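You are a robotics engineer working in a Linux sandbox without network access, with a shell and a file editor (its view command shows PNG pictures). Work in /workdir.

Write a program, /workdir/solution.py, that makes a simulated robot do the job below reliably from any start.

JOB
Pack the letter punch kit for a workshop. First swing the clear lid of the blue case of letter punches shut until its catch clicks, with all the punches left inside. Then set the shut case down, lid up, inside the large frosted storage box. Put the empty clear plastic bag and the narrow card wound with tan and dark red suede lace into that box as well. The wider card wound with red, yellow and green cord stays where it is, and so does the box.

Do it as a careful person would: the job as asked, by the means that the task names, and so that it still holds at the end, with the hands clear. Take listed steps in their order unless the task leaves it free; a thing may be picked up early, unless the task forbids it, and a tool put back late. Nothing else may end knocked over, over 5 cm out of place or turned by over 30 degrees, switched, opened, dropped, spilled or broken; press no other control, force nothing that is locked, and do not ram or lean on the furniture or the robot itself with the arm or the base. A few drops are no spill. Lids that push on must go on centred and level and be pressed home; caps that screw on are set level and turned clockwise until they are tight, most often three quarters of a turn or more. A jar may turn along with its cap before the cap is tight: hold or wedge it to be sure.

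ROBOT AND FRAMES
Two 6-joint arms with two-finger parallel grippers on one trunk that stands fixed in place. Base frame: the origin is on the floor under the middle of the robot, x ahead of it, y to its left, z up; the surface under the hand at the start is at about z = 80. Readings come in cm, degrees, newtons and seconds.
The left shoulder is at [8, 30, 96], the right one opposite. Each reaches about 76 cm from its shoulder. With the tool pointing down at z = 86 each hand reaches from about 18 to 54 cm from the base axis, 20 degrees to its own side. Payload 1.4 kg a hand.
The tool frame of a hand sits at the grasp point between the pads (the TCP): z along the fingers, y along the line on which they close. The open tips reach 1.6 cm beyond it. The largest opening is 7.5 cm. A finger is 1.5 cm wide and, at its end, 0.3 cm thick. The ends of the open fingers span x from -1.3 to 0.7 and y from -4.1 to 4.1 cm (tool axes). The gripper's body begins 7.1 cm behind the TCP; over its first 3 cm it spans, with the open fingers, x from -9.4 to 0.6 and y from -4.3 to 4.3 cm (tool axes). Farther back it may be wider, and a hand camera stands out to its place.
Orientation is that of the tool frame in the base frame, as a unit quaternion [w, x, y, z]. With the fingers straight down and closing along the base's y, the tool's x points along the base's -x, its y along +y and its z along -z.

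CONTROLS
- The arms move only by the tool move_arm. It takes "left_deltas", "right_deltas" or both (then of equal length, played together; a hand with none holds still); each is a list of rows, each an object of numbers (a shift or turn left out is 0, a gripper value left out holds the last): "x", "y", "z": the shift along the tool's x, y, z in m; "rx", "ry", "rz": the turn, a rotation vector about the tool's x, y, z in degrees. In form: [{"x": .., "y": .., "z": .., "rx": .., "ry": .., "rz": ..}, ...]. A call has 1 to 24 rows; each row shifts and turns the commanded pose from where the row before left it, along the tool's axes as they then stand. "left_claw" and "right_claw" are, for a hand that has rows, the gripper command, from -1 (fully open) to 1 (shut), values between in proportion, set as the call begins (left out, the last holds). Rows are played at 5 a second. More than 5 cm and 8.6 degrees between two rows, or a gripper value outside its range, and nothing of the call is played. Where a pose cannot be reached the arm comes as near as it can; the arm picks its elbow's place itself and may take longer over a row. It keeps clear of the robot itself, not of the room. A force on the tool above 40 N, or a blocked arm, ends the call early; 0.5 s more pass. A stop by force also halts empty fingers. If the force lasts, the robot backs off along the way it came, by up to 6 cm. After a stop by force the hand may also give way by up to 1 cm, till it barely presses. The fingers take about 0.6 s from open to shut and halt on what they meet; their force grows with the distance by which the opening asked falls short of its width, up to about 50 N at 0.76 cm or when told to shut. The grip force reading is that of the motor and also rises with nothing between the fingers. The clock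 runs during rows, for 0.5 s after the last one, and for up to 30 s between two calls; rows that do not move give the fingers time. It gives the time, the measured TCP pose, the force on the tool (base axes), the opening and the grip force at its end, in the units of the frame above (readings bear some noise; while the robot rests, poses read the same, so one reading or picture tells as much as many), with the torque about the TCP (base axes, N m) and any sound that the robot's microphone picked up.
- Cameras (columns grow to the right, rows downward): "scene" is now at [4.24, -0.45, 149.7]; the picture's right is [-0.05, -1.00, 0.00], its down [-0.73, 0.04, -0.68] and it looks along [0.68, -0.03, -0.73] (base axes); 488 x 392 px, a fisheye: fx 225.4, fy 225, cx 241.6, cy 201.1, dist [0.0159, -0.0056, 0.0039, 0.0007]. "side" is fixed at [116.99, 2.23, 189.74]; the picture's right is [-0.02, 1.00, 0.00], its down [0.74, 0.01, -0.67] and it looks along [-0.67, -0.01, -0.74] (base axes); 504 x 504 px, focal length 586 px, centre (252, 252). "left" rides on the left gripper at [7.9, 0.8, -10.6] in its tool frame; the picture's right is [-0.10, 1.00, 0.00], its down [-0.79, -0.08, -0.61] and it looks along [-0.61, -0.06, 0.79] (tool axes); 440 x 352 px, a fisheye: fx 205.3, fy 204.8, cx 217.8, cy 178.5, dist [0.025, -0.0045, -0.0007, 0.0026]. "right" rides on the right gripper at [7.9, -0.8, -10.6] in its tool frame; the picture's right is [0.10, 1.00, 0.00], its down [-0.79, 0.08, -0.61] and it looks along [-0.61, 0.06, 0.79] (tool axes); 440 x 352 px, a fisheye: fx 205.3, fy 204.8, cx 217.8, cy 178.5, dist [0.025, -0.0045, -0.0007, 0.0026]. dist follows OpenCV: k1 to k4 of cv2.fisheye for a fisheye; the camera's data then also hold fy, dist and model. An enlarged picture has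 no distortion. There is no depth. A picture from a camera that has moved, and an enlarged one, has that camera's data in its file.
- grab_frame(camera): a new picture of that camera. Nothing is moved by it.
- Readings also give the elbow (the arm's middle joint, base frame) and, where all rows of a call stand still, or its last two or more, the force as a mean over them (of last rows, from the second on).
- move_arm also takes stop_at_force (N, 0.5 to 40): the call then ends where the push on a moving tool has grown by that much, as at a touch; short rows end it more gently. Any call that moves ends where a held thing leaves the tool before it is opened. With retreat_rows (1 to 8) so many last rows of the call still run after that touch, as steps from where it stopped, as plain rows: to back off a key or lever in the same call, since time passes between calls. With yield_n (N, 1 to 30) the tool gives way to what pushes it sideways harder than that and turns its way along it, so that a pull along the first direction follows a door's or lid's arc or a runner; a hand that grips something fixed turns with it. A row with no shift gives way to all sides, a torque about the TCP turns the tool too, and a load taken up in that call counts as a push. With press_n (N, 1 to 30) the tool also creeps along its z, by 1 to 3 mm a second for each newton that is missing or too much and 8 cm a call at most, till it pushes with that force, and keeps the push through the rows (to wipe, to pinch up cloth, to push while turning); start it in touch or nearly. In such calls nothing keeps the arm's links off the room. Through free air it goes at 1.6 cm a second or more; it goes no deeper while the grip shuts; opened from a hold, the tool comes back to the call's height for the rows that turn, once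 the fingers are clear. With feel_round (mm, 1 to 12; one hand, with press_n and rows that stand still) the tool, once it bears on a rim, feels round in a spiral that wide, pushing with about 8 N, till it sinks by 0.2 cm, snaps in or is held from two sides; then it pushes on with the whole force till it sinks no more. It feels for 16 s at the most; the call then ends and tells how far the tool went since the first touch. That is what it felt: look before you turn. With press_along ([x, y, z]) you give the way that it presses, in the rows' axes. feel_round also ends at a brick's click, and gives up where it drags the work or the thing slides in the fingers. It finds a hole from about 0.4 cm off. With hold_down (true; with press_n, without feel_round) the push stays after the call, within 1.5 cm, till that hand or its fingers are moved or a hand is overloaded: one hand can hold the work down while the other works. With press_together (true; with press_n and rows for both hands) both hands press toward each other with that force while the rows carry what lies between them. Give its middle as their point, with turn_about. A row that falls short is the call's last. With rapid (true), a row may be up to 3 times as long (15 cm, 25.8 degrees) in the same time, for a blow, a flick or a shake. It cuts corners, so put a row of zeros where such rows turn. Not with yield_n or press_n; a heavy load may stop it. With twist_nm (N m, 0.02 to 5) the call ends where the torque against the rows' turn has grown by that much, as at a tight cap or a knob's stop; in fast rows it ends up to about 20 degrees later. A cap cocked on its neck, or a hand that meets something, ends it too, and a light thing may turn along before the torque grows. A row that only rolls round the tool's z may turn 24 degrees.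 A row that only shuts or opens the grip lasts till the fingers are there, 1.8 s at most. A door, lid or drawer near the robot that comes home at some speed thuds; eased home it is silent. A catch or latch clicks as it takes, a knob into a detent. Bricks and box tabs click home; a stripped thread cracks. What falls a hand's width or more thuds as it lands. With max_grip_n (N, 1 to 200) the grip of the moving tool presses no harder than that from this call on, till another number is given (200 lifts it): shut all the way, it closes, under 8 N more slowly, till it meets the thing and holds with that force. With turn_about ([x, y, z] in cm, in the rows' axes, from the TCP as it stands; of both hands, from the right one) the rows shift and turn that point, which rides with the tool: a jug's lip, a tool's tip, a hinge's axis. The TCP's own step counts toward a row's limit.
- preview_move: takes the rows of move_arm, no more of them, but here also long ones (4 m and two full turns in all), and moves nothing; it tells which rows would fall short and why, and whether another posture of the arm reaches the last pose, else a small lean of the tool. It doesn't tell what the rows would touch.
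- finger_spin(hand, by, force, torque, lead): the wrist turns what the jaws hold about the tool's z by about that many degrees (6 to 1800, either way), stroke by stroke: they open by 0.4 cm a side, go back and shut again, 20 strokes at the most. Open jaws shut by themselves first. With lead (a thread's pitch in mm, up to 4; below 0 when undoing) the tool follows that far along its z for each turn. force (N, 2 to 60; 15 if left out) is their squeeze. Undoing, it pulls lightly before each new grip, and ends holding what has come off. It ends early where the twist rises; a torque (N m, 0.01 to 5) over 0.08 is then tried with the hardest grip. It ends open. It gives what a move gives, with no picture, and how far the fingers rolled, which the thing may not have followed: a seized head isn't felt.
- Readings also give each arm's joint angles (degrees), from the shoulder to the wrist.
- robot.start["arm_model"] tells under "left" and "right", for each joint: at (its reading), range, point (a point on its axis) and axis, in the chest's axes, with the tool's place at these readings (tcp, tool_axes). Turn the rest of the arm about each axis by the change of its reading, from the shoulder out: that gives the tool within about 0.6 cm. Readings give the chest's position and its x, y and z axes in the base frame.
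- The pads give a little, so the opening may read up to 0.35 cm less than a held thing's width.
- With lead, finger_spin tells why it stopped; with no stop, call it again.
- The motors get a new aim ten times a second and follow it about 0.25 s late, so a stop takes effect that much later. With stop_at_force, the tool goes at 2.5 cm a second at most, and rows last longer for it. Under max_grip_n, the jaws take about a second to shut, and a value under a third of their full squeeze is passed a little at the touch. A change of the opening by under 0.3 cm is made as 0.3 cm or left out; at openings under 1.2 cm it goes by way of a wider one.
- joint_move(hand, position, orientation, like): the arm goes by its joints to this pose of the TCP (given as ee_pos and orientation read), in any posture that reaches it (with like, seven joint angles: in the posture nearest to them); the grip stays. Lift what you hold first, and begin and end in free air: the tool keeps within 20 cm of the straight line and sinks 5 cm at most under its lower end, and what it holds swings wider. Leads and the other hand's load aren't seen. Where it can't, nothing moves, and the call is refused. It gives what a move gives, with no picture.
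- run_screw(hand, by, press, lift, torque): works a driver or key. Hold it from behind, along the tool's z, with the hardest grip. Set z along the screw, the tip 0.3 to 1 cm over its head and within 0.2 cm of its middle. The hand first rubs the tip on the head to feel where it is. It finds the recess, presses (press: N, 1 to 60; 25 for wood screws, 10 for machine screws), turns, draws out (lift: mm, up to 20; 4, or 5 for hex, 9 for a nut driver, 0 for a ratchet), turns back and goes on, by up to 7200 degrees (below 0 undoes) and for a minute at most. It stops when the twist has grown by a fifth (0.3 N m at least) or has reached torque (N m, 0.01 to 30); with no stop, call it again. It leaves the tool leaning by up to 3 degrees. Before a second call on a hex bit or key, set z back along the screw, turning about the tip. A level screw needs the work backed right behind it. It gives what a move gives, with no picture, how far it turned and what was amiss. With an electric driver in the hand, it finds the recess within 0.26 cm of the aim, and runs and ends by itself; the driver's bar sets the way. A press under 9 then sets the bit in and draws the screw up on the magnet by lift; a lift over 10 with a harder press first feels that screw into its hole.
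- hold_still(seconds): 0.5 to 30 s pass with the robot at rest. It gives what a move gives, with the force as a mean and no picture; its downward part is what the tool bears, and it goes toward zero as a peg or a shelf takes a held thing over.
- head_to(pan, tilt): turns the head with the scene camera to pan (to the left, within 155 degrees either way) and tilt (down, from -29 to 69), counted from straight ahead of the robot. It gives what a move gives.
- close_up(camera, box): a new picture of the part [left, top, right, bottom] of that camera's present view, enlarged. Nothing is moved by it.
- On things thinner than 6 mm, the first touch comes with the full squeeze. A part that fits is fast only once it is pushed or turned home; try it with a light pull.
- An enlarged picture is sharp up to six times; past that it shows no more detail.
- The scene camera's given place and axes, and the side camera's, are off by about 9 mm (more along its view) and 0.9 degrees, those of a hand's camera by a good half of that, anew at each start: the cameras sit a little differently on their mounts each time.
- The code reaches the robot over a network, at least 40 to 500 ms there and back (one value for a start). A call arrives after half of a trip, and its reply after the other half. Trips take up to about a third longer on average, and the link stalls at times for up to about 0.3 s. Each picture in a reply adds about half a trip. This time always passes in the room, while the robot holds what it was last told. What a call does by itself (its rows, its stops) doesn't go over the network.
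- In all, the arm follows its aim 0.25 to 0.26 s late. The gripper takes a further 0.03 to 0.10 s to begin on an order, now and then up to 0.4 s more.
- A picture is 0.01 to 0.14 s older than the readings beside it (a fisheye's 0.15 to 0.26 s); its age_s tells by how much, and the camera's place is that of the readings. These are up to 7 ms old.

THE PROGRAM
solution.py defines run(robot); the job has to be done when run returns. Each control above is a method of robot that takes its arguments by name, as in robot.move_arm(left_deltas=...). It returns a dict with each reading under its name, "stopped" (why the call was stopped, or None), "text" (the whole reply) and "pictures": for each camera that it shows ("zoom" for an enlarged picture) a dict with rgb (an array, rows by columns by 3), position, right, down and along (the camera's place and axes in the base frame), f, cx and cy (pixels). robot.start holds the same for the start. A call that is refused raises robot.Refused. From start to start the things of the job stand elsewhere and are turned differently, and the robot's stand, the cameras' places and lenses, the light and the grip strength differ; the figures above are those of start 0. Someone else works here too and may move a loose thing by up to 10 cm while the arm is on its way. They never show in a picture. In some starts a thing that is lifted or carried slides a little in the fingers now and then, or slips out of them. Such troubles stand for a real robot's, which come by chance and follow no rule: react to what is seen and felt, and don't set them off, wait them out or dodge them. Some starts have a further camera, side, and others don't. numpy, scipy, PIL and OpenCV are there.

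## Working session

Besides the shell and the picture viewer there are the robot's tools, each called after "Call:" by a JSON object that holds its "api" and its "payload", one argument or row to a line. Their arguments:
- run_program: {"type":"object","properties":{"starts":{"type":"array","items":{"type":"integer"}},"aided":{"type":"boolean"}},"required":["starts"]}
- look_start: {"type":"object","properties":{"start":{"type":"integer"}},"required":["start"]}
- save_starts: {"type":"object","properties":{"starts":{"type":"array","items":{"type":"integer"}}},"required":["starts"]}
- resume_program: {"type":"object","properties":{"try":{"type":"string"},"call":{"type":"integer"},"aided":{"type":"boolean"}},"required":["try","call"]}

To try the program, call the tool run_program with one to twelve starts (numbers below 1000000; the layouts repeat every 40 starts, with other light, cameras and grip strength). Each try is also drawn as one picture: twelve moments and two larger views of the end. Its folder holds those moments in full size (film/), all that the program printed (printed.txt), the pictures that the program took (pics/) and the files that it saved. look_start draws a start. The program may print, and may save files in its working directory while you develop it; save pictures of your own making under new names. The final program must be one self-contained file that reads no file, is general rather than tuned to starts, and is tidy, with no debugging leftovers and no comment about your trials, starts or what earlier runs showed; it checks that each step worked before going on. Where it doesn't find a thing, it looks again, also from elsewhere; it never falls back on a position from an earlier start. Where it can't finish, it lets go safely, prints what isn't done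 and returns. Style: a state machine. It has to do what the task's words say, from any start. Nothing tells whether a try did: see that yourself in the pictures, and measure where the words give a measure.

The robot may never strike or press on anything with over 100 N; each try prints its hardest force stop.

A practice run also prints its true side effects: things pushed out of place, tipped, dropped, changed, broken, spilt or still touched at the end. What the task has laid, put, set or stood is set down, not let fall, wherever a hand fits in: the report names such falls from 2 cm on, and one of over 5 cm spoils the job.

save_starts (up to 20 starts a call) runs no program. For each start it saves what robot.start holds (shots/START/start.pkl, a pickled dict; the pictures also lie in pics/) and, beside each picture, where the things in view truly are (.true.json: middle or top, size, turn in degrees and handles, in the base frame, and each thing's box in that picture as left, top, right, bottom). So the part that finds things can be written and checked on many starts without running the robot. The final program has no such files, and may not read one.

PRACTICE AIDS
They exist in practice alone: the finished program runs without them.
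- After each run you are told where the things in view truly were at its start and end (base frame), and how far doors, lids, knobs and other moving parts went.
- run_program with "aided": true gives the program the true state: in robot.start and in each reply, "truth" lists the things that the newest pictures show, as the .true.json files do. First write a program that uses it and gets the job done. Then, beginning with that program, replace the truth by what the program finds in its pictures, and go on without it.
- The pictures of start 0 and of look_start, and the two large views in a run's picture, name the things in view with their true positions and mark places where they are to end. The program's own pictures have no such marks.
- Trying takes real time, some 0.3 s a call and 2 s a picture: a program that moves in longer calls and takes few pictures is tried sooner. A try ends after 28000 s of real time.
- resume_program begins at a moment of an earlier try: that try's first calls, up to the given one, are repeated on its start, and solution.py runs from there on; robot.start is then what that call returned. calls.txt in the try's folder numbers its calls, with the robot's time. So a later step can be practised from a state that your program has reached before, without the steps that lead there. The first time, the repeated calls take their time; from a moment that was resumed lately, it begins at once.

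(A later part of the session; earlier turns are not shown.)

```bash
cd /workdir; ls; ls dev dev/src; wc -l dev/src/*.py
```

```text
__pycache__
dev
pics
runs
shots
solution.py
start0
view
dev:
aid.py
anom.py
build.sh
cal1.py
cal2.py
core.py
dbg.py
e1.py
e2.py
e3.py
e4.py
e5.py
e6.py
e7.py
ed1.py
ed2.py
ed3.py
ed4.py
ed5.py
ed6.py
injA.py
injB.py
lg.sh
load.py
mk.sh
mont.py
moved.py
pm.py
reach.py
src
src_v1
src_v2
src_v3
src_v4
sub.py
summ.py
t_bagin.py
t_bare.py
t_box.py
t_box0.py
t_box2.py
t_box3.py
t_box4.py
t_box5.py
t_box6.py
t_box7.py
t_c1.py
t_c2.py
t_c3.py
t_c4.py
t_c5.py
t_c6.py
t_c7.py
t_cal135.py
t_cal2.py
t_cal3.py
t_card.py
t_card0.py
t_card2.py
t_card3.py
t_card4.py
t_card5.py
t_expo.py
t_film.py
t_fing.py
t_flip.py
t_grasp.py
t_hb0.py
t_hb1.py
t_hb2.py
t_hb3.py
t_hb4.py
t_hb5.py
t_hb6.py
t_hb6r.py
t_hbag.py
t_held.py
t_kin.py
t_l127.py
t_lab2.py
t_lab3.py
t_lab4.py
t_label.py
t_plan.py
t_plan2.py
t_stale.py
t_top.py
t_v.py
view

dev/src:
a_geometry.py
b_arm.py
c_picture.py
d_things.py
e_plan.py
f_eyes.py
g_job.py
   90 dev/src/a_geometry.py
  269 dev/src/b_arm.py
  179 dev/src/c_picture.py
  156 dev/src/d_things.py
  284 dev/src/e_plan.py
  285 dev/src/f_eyes.py
  360 dev/src/g_job.py
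 1623 total
```

```bash
cd /workdir/dev; cat src/f_eyes.py
```

```text
# ---------------------------------------------------------------- looking

class Camera:
    def __init__(self, link, name):
        self.link, self.name = link, name
        self.lens = None

    def placed(self, picture):
        return picture

    def take(self, box=None):
        return self.link.picture(self.name, box)

    def whole(self):
        self.lens = self.take()
        return self.placed(self.lens)

    def zoom(self, pose, half, height):
        """An enlarged picture of a block that stands at pose."""
        block = [(x, y, z) for x in (-half[0], half[0]) for y in (-half[1], half[1]) for z in (0, height)]
        pixels = self.placed(self.lens).project(pose(block))
        size = np.array(self.lens.rgb.shape[1::-1])
        low = np.clip(pixels.min(0), 0, size - 24)
        high = np.clip(pixels.max(0), low + 24, size)
        return self.placed(self.take([int(value) for value in (*low, *high)]))

    def label(self, case):
        """The share of the label's edges that a close look shows, and the pose of the case by them."""
        picture = self.zoom(case @ Pose(LABEL_MIDDLE), (4.4, 7.2), 0)
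        ray = case(LABEL_MIDDLE) - picture.camera.p
        fits = [label_pose(picture, case.moved(farther * ray / np.linalg.norm(ray))) for farther in (0.0, -1.8, 1.8)]
        return fits[np.argmax(np.add([agreement for agreement, _ in fits], (0.05, 0.0, 0.0)))]


class HandCamera(Camera):
    def __init__(self, hand):
        super().__init__(hand.link, hand.side)
        self.hand = hand
        self.mount = None

    def placed(self, picture):
        return picture if self.mount is None else replace(picture, camera=self.hand.pose @ self.mount)

    def take(self, box=None):
        self.hand.settle()
        return super().take(box)

    def calibrate(self):
        """Find how the camera truly sits on the hand, from the outline of the open fingers."""
        nominal = self.whole().camera
        self.mount = self.hand.pose.inverse() @ nominal
        picture = self.zoom(self.hand.pose @ Pose(np.array([-1.0, 0.0, -2.0])), (1.5, 5.6), 4.5)
        fits = [fit_edges(replace(picture, camera=self.mount), Pose(np.array(start)), FINGER_EDGES, warmth,
                          (0.9, 0.5, 0.25, 0.15), (0.4, 0.4, 0.4, 0.6, 0.6, 0.6))
                for start in [(0.0, 0.0, 0.0), *product((-0.6, 0.6), repeat=3)]]
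        fingers, _ = max(fits, key=lambda fit: fit[1])
        note("calibrated", _, fingers)
        self.mount = fingers.inverse() @ self.mount


def levelled(pose, pivot):
    """A pose seen from a hand, turned about the grasp point so that the hand's own lean drops out."""
    axis = np.cross(pose.R[:, 2], UP)
    turn = rot(pose.slope * axis / max(np.linalg.norm(axis), 1e-9))
    return Pose(pivot + turn @ (pose.p - pivot), turn @ pose.R)


def seated(pose, picture, floor):
    """A pose slid along the line of sight till it stands on the floor."""
    ray = pose.p + 4 * UP - picture.camera.p
    return pose.moved(ray * (floor - pose.p[2]) / ray[2])


def match(look, picture, guess, reach, turn=180, close=False):
    """The score and pose of the best likeness within reach of a guess, and turned from it by no more than turn."""
    yaws = guess.yaw + np.arange(-turn, turn + 1, 8)
    return look.refine(picture, look.search(picture, guess.p - reach, guess.p + reach, guess.p[2], yaws)[0], close)


def match_shut_case(picture, guess):
    """The score, the share of its label's edges and the pose; the guess may be the wrong way round."""
    fits = []
    for turn, bonus in ((0, 0.1), (180, 0.0)):
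        score, pose = match(SHUT_CASE, picture, guess.moved(0.0, turn * UP), 4, 88)
        agreement, _ = label_pose(picture, pose)
        fits.append((score + 0.5 * agreement + bonus, (score, agreement, pose)))
    return max(fits, key=lambda fit: fit[0])[1]


def match_box(picture, guess, reach, turn, tilts=False):
    """The score and pose of the box near a guess. A hand's camera errs most in slope, the head's in distance."""
    leans, heights, count = ((-4, 0, 4), (0.0,), 12) if tilts else ((0,), (-1.5, 1.0, 3.5), 5)
    turns = [rot([x, y, z]) @ guess.R for x in leans for y in leans for z in np.arange(-turn, turn + 1, 2.5)]
    coarse, rough, fine = (BoxOutline(picture, guess.p, width) for width in (0.8, 0.7, 0.45))
    middles = [seated(guess, picture, TABLE_Z + height).p for height in heights]
    starts = [start for p in middles for start in coarse.search(p - reach, p + reach, p[2], turns, 1, count)]
    return max((fine.refine(rough.refine(start, tilts)[1], tilts) for start in starts), key=lambda fit: fit[0])


class Offsets:
    """How far the hands see things from where the head sees them; that changes smoothly over the bench."""

    def __init__(self):
        self.places, self.offsets = [], []

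    def add(self, surveyed, seen):
        self.places.append(surveyed.p)
        self.offsets.append(seen.p - surveyed.p)

    def at(self, pose):
        weights = np.array([1 / (np.sum((place - pose.p) ** 2) + 100) ** 2 for place in self.places])
        return weights @ self.offsets / weights.sum() if self.places else np.zeros(3)

    def expected(self, surveyed):
        return surveyed.moved(self.at(surveyed) * [1, 1, 0])


class Eyes:
    def __init__(self, link, hands):
        self.scene = Camera(link, "scene")
        self.on = {hand: HandCamera(hand) for hand in hands}
        self.offsets = Offsets()
        self.doubted = []        # surveyed places at which a hand did not see the thing
        self.without_bag = None  # a picture of the box before the bag went in
        self.bag_was_near = []   # places on the table where the bag has been seen or put

    def survey(self, camera, bench, last_box, expected):
        """Add to the bench what it lacks and the camera shows; expected holds places in the box to look at first."""
        view = camera.whole()
        if bench.box is None and camera is self.scene:
            bench.box = self.box(view, last_box)
        if bench.box is None:
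            return
        for kind, find in ((CASE, self.case), (CARD, self.card), (BAG, self.bag)):
            if kind not in bench.things:
                pose = find(camera, view, bench, [bench.box @ expected[kind]] if kind in expected else [])
                if pose is not None:
                    bench.things[kind] = pose if camera is self.scene else pose.moved(-self.offsets.at(pose) * (X + Y))
        bench.room = bench.room or bare_top(view, bench.things)

    def box(self, view, last):
        def guesses():
            if last is not None:
                yield last
            outline = BoxOutline(view, np.array([42.0, 0.0, 85.0]), 1.2)
            turns = [rot(yaw * UP) for yaw in range(-90, 90, 5)]
            yield from outline.search(BENCH_LOW, BENCH_HIGH, TABLE_Z, turns, 5, 3)

        fits = []
        for guess in guesses():
            picture = self.scene.zoom(guess, BOX_OUTER_RIM + 3, BOX_RIM_Z)
            score, pose = match_box(picture, guess, 4.5, 7.5)
            note("box", score, pose)
            pose = Pose.flat(*seated(pose, picture, TABLE_Z).p, pose.yaw)
            unmoved = last is not None and np.linalg.norm(pose.p - last.p) < 1.5
            fits.append((score + 0.15 * unmoved, pose))
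            if fits[-1][0] > 0.72:
                break
        score, pose = max(fits, key=lambda fit: fit[0])
        return pose if score > 0.58 else None

    @staticmethod
    def case(camera, view, bench, guesses):
        """The pose of the case; the bench is told whether its lid is down."""
        rough = [look.refine(view, look.search(view, BENCH_LOW, BENCH_HIGH, TABLE_Z)[0])
                 for look in (OPEN_CASE, SHUT_CASE)]
        for guess in guesses + [pose for _, pose in sorted(rough, key=lambda fit: -fit[0])]:
            picture = camera.zoom(guess, (11, 11), 9)
            open_score, open_pose = match(OPEN_CASE, picture, guess, 4)
            shut_score, agreement, shut_pose = match_shut_case(picture, guess)
            note("case", open_score, open_pose, shut_score, shut_pose, agreement)
            sure = shut_score + 0.5 * agreement > (0.8 if bench.in_box(shut_pose) else 1.02)
            bench.lid_down = sure and shut_score > open_score
            if bench.lid_down or (open_score > 0.6 and not bench.in_box(open_pose)):
                return shut_pose if bench.lid_down else open_pose
        return None

    @staticmethod
    def card(camera, view, bench, guesses):
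        for guess in guesses + LACE_CARD.search(view, BENCH_LOW, BENCH_HIGH, TABLE_Z, count=3):
            score, pose = match(LACE_CARD, camera.zoom(guess, (9, 9), 2), guess, 3)
            note("card", score, pose)
            if score > (0.45 if bench.in_box(pose) and any(guess is place for place in guesses) else 0.57):
                return pose
        return None

    def bag(self, camera, view, bench, guesses):
        """On the table the bag is a pale patch. In the box it only shows as a change between two pictures."""
        def free(points):
            clear = np.any([np.linalg.norm((points - hand.arm.base)[..., :2], axis=-1) < REACH for hand in self.on], 0)
            rays = view.camera.p - points
            for height in (0.0, BOX_RIM_Z / 2, BOX_RIM_Z):
                clear &= outside(bench.box.inverse()(points + height * rays / rays[..., 2:]), BOX_OUTER_RIM) > 0
            for kind, pose in bench.things.items():
                clear &= outside(pose.inverse()(points), kind.half) > 0
            return clear

        score, pose = find_bag(view, BENCH_LOW, BENCH_HIGH, TABLE_Z, free)
        note("bag", score, pose)
        if self.without_bag is not None and np.allclose(view.camera.R, self.without_bag.camera.R, atol=0.02):
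            change, place = find_new_film(self.without_bag, view, bench.box)
            note("film", change, place)
            if change > (0.03 if guesses else 0.06) and score < 0.72:
                return place
        if score > 0.68 or guesses:
            return pose if score > 0.68 else None
        if score > bench.faint_bag[0]:
            bench.faint_bag = score, pose
        score, pose = max((find_bag(view, point - 8, point + 8, TABLE_Z, free) for point in self.bag_was_near),
                          key=lambda fit: fit[0], default=(0.0, None))
        note("bag near", score, pose)
        return pose if score > 0.45 else None

    def doubts(self, surveyed):
        return sum(np.linalg.norm(surveyed.p - place) < 1.5 for place in self.doubted)

    def sidestep(self, surveyed):
        """A shift of the viewpoint that is new after each look at this place that has failed."""
        doubts = self.doubts(surveyed)
        return 2.5 * heading(100.0 * doubts) * (doubts > 0)

    def first_look(self, hand, look, surveyed, guess):
        """Where the hand's camera shows a surveyed thing (the bag, if look is None), or None if it is not there.

        Once a second survey has confirmed the place, the thing has not been moved and the hand's view is trusted.
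        """
        view = self.on[hand].whole()
        if look is None:
            score, seen = find_bag(view, guess.p - 7, guess.p + 7, guess.p[2])
            note("hand bag", score, seen)
            seen = Pose(seen.p, guess.R) if score > 0.42 else None
        else:
            near, wide = (match(look, view, guess, reach, 24) for reach in (4, 11))
            note("hand wide", *near, *wide)
            seen = self.closer_look(hand, look, (wide if wide[0] > near[0] + 0.08 else near)[1], False)
        if seen is None or (np.linalg.norm(seen.p - guess.p) > 5 and not self.doubts(surveyed)):
            self.doubted.append(surveyed.p)
            return None
        self.offsets.add(surveyed, levelled(seen, hand.pose.p))
        return seen

    def closer_look(self, hand, look, guess, close):
        """The pose of the case or the card in an enlarged picture, or None if it is not about at the guess."""
        camera, kind = self.on[hand], CARD if look is LACE_CARD else CASE
        if not (close and look is SHUT_CASE):
            picture = camera.zoom(guess, np.add(kind.half, 2.5), kind.height)
            score, guess = match(look, picture, guess, 3, 16, close)
            note("hand " + kind.name, score, guess)
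            if score < (0.4 if close else 0.5):
                return None
        if look is not SHUT_CASE:
            return guess
        agreement, pose = camera.label(guess)
        note("hand label", agreement, pose)
        return pose if agreement > (0.45 if close else 0.6) else None

    def box_from_hand(self, hand, surveyed):
        guess = self.offsets.expected(surveyed)
        score, pose = match_box(self.on[hand].whole(), guess, 4.5, 7.5, True)
        pose = levelled(pose, hand.pose.p)
        note("hand box", score, pose)
        if score < 0.5 or np.linalg.norm(pose.p - guess.p) > 5.5:
            return None
        self.offsets.add(surveyed, pose)
        return pose

    def box_moved(self, box):
        """Whether the scene camera shows the box clearly better somewhere else than where it stood."""
        picture = self.scene.zoom(box, BOX_OUTER_RIM + 10, BOX_RIM_Z)
        here, _ = match_box(picture, box, 0.8, 2.5)
        there, pose = match_box(picture, box, 11.0, 15)
        note("box moved", here, there, pose)
        return there > max(here + 0.2, 0.55) and np.linalg.norm(seated(pose, picture, TABLE_Z).p - box.p) > 3.0

    def case_in_hand(self, hand, grasp):
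        """The tool's pose in the frame of the case that it holds, unless the camera sees the label edge on."""
        hand.settle()
        if grasp(self.on[hand].mount.p)[2] < LID_TOP + 3.0:
            return grasp
        guess = hand.pose @ grasp.inverse()
        agreement, pose = self.on[hand].label(guess)
        note("held", agreement, guess.inverse() @ pose)
        return pose.inverse() @ hand.pose if agreement > 0.58 else grasp
```

```bash
cd /workdir/dev; cat src/g_job.py
```

```text
# ---------------------------------------------------------------- the job

class State(Enum):
    PREPARE = auto()
    SURVEY = auto()
    SEARCH = auto()
    DECIDE = auto()
    SHUT_LID = auto()
    PLAN = auto()
    SIGHT_BOX = auto()
    APPROACH = auto()
    ALIGN = auto()
    GRASP = auto()
    LIFT = auto()
    CARRY = auto()
    SET_DOWN = auto()
    RELEASE = auto()
    RECOVER = auto()
    GIVE_UP = auto()
    DONE = auto()


SURVEY_HEAD = dict(pan=0, tilt=60)
OTHER_HEADS = (dict(pan=30, tilt=55), dict(pan=-30, tilt=55), dict(pan=0, tilt=48))
MOST_TRIES = 12
MOST_REGRASPS = 3
MOST_FAULTS = 5

# Sideways offsets for the attempts to get the open fingers down on both sides of a thing.
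ENTRY_OFFSETS = (0.0, -0.12, 0.12, -0.24, 0.24, 0.0)
ENTRY_TOLERANCE = 0.1


class Job:
    """A state machine: each state is a method that does one step, checks it and names the next state."""

    def __init__(self, robot):
        self.link = Link(robot)
        self.hands = [Hand(self.link, "left"), Hand(self.link, "right")]
        self.eyes = Eyes(self.link, self.hands)
        self.planner = Planner(self.hands)
        self.bench = Bench()
        self.last_box = None
        self.latched = False
        self.released = {}  # where each thing was set down, in the box's frame
        self.packed = {}    # where each thing was then seen, in the box's frame
        self.given_up = set()
        self.tries = Counter()
        self.transfer = None

    def run(self):
        state = State.PREPARE
        while state is not State.DONE:
            try:
                state = self.step(state)
            except (self.link.robot.Refused, ValueError) as fault:
                print(f"The step {state.name} broke off: {fault}")
                if state is State.GIVE_UP:
                    break
                state = State.GIVE_UP if self.out_of_tries("fault", MOST_FAULTS) else State.RECOVER
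        self.report()

    def step(self, state):
        return getattr(self, state.name.lower())()

    def report(self):
        missing = ["the lid is not latched"] * (not self.latched)
        missing += [f"the {kind.name} was not seen in the box" for kind in KINDS if kind not in self.packed]
        print("Not done: " + "; ".join(missing) if missing else "The kit is packed.")

    def out_of_tries(self, step, most=MOST_TRIES):
        self.tries[step] += 1
        return self.tries[step] > most

    def grasp_failed(self):
        self.planner.failed.append(self.transfer)
        return State.RECOVER

    def unseen(self):
        return [kind for kind in KINDS if kind not in self.bench.things and kind not in self.packed]

    def prepare(self):
        for hand in self.hands:
            hand.grip(7.5)
            hand.park()
            self.eyes.on[hand].calibrate()
        self.link.call("head_to", **SURVEY_HEAD)
        return State.SURVEY

    def survey(self):
        for hand in self.hands:
            hand.park()
        self.last_box, self.bench = self.bench.box or self.last_box, Bench()
        self.eyes.survey(self.eyes.scene, self.bench, self.last_box, self.released)
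        return State.SEARCH if self.bench.box is None or self.unseen() else State.DECIDE

    def other_views(self):
        for head in (*OTHER_HEADS, SURVEY_HEAD):
            self.link.call("head_to", **head)
            yield self.eyes.scene
        for hand in self.hands if self.bench.box is not None else ():
            hand.grip(7.5)
            for bearing in (-35 * hand.sign, 20 * hand.sign):
                hand.travel(Pose(hand.tucked(bearing).p + 8 * UP, tool_axes(bearing, 15)))
                yield self.eyes.on[hand]
            hand.park()

    def search(self):
        """Look for what the survey missed, with the head turned and from the hands."""
        for camera in self.other_views():
            self.eyes.survey(camera, self.bench, self.last_box, self.released)
            if self.bench.box is not None and not self.unseen():
                break
        self.link.call("head_to", **SURVEY_HEAD)
        for hand in self.hands:
            hand.park()
        _, faint_bag = self.bench.faint_bag
        if faint_bag is not None and BAG in self.unseen():
            self.bench.things[BAG] = faint_bag
        return State.GIVE_UP if self.bench.box is None else State.DECIDE

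    def decide(self):
        """Note what has been seen in the box, and choose the next step of the job."""
        bench = self.bench
        if CASE in bench.things and CASE not in self.packed and not bench.lid_down:
            self.latched = False
        if BAG in bench.things and not bench.in_box(bench.things[BAG]):
            self.eyes.bag_was_near.append(bench.things[BAG].p)
        for kind in set(self.unseen()) & set(self.released):
            print(f"The {kind.name} was set down in the box and shows nowhere else, but cannot be made out there.")
            self.packed[kind] = self.released[kind]
        for kind in KINDS:
            hidden = kind not in bench.things or (kind is CASE and not bench.in_box(bench.things[kind]))
            if hidden and kind in self.packed:
                bench.things[kind] = bench.box @ self.packed[kind]
            elif kind in bench.things and kind in self.released and bench.in_box(bench.things[kind]):
                self.packed[kind] = bench.box.inverse() @ bench.things[kind]
            else:
                self.packed.pop(kind, None)
        if set(self.packed) == {CASE} and abs(self.packed[CASE].p[1]) < 4.6 and not self.out_of_tries("room", 2):
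            del self.packed[CASE]  # it leaves too little room beside it
        if self.latched and len(self.packed) == len(KINDS):
            return State.DONE
        if not self.latched:
            on_table = CASE in bench.things and not bench.in_box(bench.things[CASE])
            return State.SHUT_LID if on_table else State.GIVE_UP
        return State.PLAN

    def shut_lid(self):
        """Draw the lid forward with the shut fingertips and press its front down till the catch clicks."""
        if self.out_of_tries("lid"):
            return State.GIVE_UP
        case, lid_down = self.bench.things[CASE], self.bench.lid_down
        hand, way = self.planner.lid_sweep(case, lid_down)
        hand.grip(7.5)
        hand.travel(hand.overlook(case([1.0, 0.0, 3.0]) + self.eyes.sidestep(case), way[0].R))
        seen = self.eyes.first_look(hand, SHUT_CASE if lid_down else OPEN_CASE, case, case)
        if seen is None:
            return State.SURVEY
        way = [Pose((levelled(seen, hand.pose.p) @ case.inverse())(pose.p), pose.R) for pose in way]
        hand.grip(0.0)
        clicks = self.link.clicks
        if hand.come_down(way[0].moved(6 * UP), 2.5) and hand.lower(way[0].p) < 3.0 and hand.follow(way, speed=1.2):
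            for depth in (2.4, 1.0, 1.0, 1.0):
                if not hand.follow([hand.aim.moved(-depth * UP)], speed=0.5, still=1) or self.link.clicks > clicks:
                    break
        self.latched = self.link.clicks > clicks
        return State.SURVEY

    def plan(self):
        """Plan for the next thing. One that has dropped into the box is taken up again and set down properly."""
        bench = self.bench
        kind = next((kind for kind in KINDS if kind not in self.packed and kind not in self.given_up), None)
        if kind is None or CASE in self.given_up:
            return State.GIVE_UP
        self.released.pop(kind, None)
        seen = kind in bench.things
        dropped_in = seen and bench.in_box(bench.things[kind])
        self.transfer = self.planner.plan(bench, kind) if seen and not self.out_of_tries(kind) else None
        if self.transfer is None and dropped_in:
            print(f"The {kind.name} seems to lie in the box, but could not be set down anew.")
            self.released[kind] = bench.box.inverse() @ bench.things[kind]
            return State.DECIDE
        if self.transfer is None:
            print(f"The {kind.name} could not be {'moved' if seen else 'found'}.")
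            self.given_up.add(kind)
            return State.PLAN
        if kind is BAG and not dropped_in:
            self.eyes.without_bag = self.eyes.scene.whole()
            if not self.transfer.into_box:
                self.eyes.bag_was_near.append(self.transfer.target.p)
        self.transfer.hand.grip(7.5)
        return State.SIGHT_BOX if self.transfer.into_box else State.APPROACH

    def sight_box(self):
        """Look at the box with the hand that will go into it, to have the target in that arm's own terms."""
        transfer, hand = self.transfer, self.transfer.hand
        hand.travel(self.planner.box_view(hand, self.bench.box, transfer.release_pose()))
        box = self.eyes.box_from_hand(hand, self.bench.box)
        if box is not None:
            transfer.shift = box @ self.bench.box.inverse()
        return State.APPROACH

    def entry_pose(self, clearance):
        """The tool's pose with the fingertips so far above the place where they are to pass the thing's top."""
        transfer = self.transfer
        tips = np.r_[transfer.grasp(FINGERTIP)[:2], transfer.kind.height] + ENTRY_OFFSETS[transfer.attempts] * X
        R = transfer.seen.R @ transfer.grasp.R
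        return Pose(transfer.seen(tips) + clearance * UP - R @ FINGERTIP, R)

    def approach(self):
        """Find the thing from well above it. In the box the clear bag does not show, so there the survey has to do."""
        transfer, kind, hand = self.transfer, self.transfer.kind, self.transfer.hand
        offsets, in_box = self.eyes.offsets, self.bench.in_box(transfer.source)
        guess = transfer.shift @ transfer.source if in_box and transfer.shift else offsets.expected(transfer.source)
        top = guess(kind.height * UP) + self.eyes.sidestep(transfer.source)
        hand.travel(hand.overlook(top, guess.R @ transfer.grasp.R))
        hidden = in_box and kind is BAG
        transfer.seen = guess if hidden else self.eyes.first_look(hand, kind.look, transfer.source, guess)
        if transfer.seen is None:
            return self.grasp_failed()
        transfer.shift = transfer.shift or Pose(offsets.at(transfer.target))
        return State.ALIGN if hand.come_down(self.entry_pose(kind.clearances[0]), 2.5) else self.grasp_failed()

    def align(self):
        """Come down step by step, steering the fingertips by a look at each step."""
        transfer, kind, hand = self.transfer, self.transfer.kind, self.transfer.hand
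        last = len(kind.clearances) - 1
        for step, clearance in enumerate(kind.clearances):
            if kind.look is not None:
                transfer.seen = self.eyes.closer_look(hand, kind.look, transfer.seen, True)
            if transfer.seen is None:
                return self.grasp_failed()
            goal = self.entry_pose(kind.clearances[min(step + 1, last)])
            miss = goal(FINGERTIP) - hand.pose(FINGERTIP)
            note("align", clearance, miss @ goal.R[:, 1], miss, rotvec(goal.R @ hand.pose.R.T))
            if step == last or (clearance < 1.0 and abs(miss @ goal.R[:, 1]) < ENTRY_TOLERANCE):
                break
            if not (hand.nudge(goal) if step == 0 else hand.creep(miss)):
                return self.grasp_failed()
        return State.GRASP

    def grasp(self):
        """Sink the open fingers beside the thing and shut them; if they land on it instead, aim anew."""
        transfer, kind, hand = self.transfer, self.transfer.kind, self.transfer.hand
        depth = kind.height - transfer.grasp(FINGERTIP)[2]
        goal = self.entry_pose(-depth)(FINGERTIP) - hand.pose.R @ FINGERTIP
        short_by_sight = hand.lower(goal)
        short_by_survey = hand.pose(FINGERTIP)[2] - transfer.source(transfer.grasp(FINGERTIP))[2]
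        if min(short_by_sight, short_by_survey + 0.7) > (1.0 if kind is CARD else 1.6):
            transfer.attempts += 1
            if transfer.attempts == len(ENTRY_OFFSETS):
                return self.grasp_failed()
            hand.creep((self.entry_pose(kind.clearances[0]).p[2] - hand.aim.p[2] + 0.5) * UP)
            return State.ALIGN
        hand.grip(0.0, kind.force)
        if not kind.widths[0] < hand.width < kind.widths[1]:
            hand.grip(7.5)
            return self.grasp_failed()
        grasp = transfer.seen.inverse() @ hand.pose
        transfer.grasp = Pose(np.r_[0.0, grasp.p[1:]], transfer.grasp.R)
        note("grasped", grasp.p)
        return State.LIFT

    def check_grasp(self):
        """Allow for the case having slid or turned in the fingers."""
        transfer = self.transfer
        if transfer.kind is CASE:
            seen = self.eyes.case_in_hand(transfer.hand, transfer.grasp)
            transfer.grasp = self.planner.regripped(self.bench, transfer, seen)

    def lift(self):
        """Lift the thing straight up. A case that has slid toward the fingertips is put back and gripped anew."""
        transfer, kind, hand = self.transfer, self.transfer.kind, self.transfer.hand
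        width, depth = hand.width, transfer.grasp.p[2]
        if not (hand.rise(kind.carry_z + kind.sag, speed=2.0) and hand.rise(kind.carry_z - hand.lag) and hand.loaded):
            return State.RECOVER
        self.check_grasp()
        slid = kind is CASE and (hand.width < width - 0.15 or transfer.grasp.p[2] > depth + 1.2)
        if slid and not self.out_of_tries("regrasp", MOST_REGRASPS):
            transfer.turn_back()
        return State.CARRY

    def carry(self):
        transfer, kind, hand = self.transfer, self.transfer.kind, self.transfer.hand
        above = hand.column(transfer.release_pose().moved((3.0 + kind.sag) * UP), hand.aim.p[2])[-1]
        if not (hand.follow(hand.swing(hand.aim, above), speed=3.0, still=1) and hand.loaded):
            return State.RECOVER
        if transfer.into_box and self.eyes.box_moved(self.bench.box):
            return State.RECOVER
        self.check_grasp()
        return State.SET_DOWN

    def set_down(self):
        """Go down clear of the box's end wall, close up to it, and sink till the thing stands."""
        transfer, kind, hand = self.transfer, self.transfer.kind, self.transfer.hand
        goal = transfer.release_pose()
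        inward = np.zeros(3)
        if kind is CASE and transfer.into_box:
            inward = (self.bench.box.p - transfer.target.p) * [1, 1, 0]
            inward *= 2.0 / np.linalg.norm(inward)
        start = goal.moved(inward + (3.5 + max(kind.sag, -hand.lag)) * UP)
        going = hand.come_down(start, 1.5) and hand.nudge(goal.moved(inward + 2.5 * UP)) and hand.loaded
        if going:
            self.check_grasp()
            goal = transfer.release_pose()
            going = all(hand.nudge(goal.moved(height * UP), 0.6) for height in (1.6, 1.2)) and hand.loaded
        if not going:
            nearly_there = hand.pose.p[2] < goal.p[2] + 4.0
            return State.RELEASE if nearly_there and not self.holding() else State.RECOVER
        if kind is BAG:
            hand.lower(goal.p)
        else:
            hand.touch_down(goal.p[2] - 2.0)
        note("set down", hand.pose.p - goal.p)
        return State.RELEASE if hand.pose.p[2] < goal.p[2] + 2.2 else self.grasp_failed()

    def release(self):
        transfer, kind, hand = self.transfer, self.transfer.kind, self.transfer.hand
        if hand.lag > 0.5:
            hand.creep((hand.lag - 0.3) * UP)
        hand.grip(kind.release)
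        if self.bench.in_box(transfer.target):
            self.released[kind] = self.bench.box.inverse() @ transfer.target
        elif not transfer.putting_back:
            self.planner.relayed.add(kind)
        hand.follow([hand.aim.moved((kind.height - kind.grip_z + FINGERTIP[2] + 1.8) * UP)], speed=1.0)
        return State.SURVEY

    def holding(self):
        self.link.call("hold_still", seconds=1.0)
        return self.transfer is not None and self.transfer.hand.loaded

    def recover(self):
        """Put a held thing back where it came from, or failing that straight down; then start afresh."""
        transfer = self.transfer
        if not self.holding():
            for hand in self.hands:
                if hand.shut:
                    hand.grip(4.0)
            return State.SURVEY
        if not transfer.putting_back:
            transfer.turn_back()
            return State.LIFT
        transfer.hand.touch_down(TABLE_Z + transfer.kind.grip_z)
        return State.RELEASE

    def give_up(self):
        if self.holding():
            self.transfer.hand.touch_down(TABLE_Z + self.transfer.kind.grip_z)
            self.release()
        for hand in self.hands:
            hand.park()
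        return State.DONE


def run(robot):
    Job(robot).run()
```

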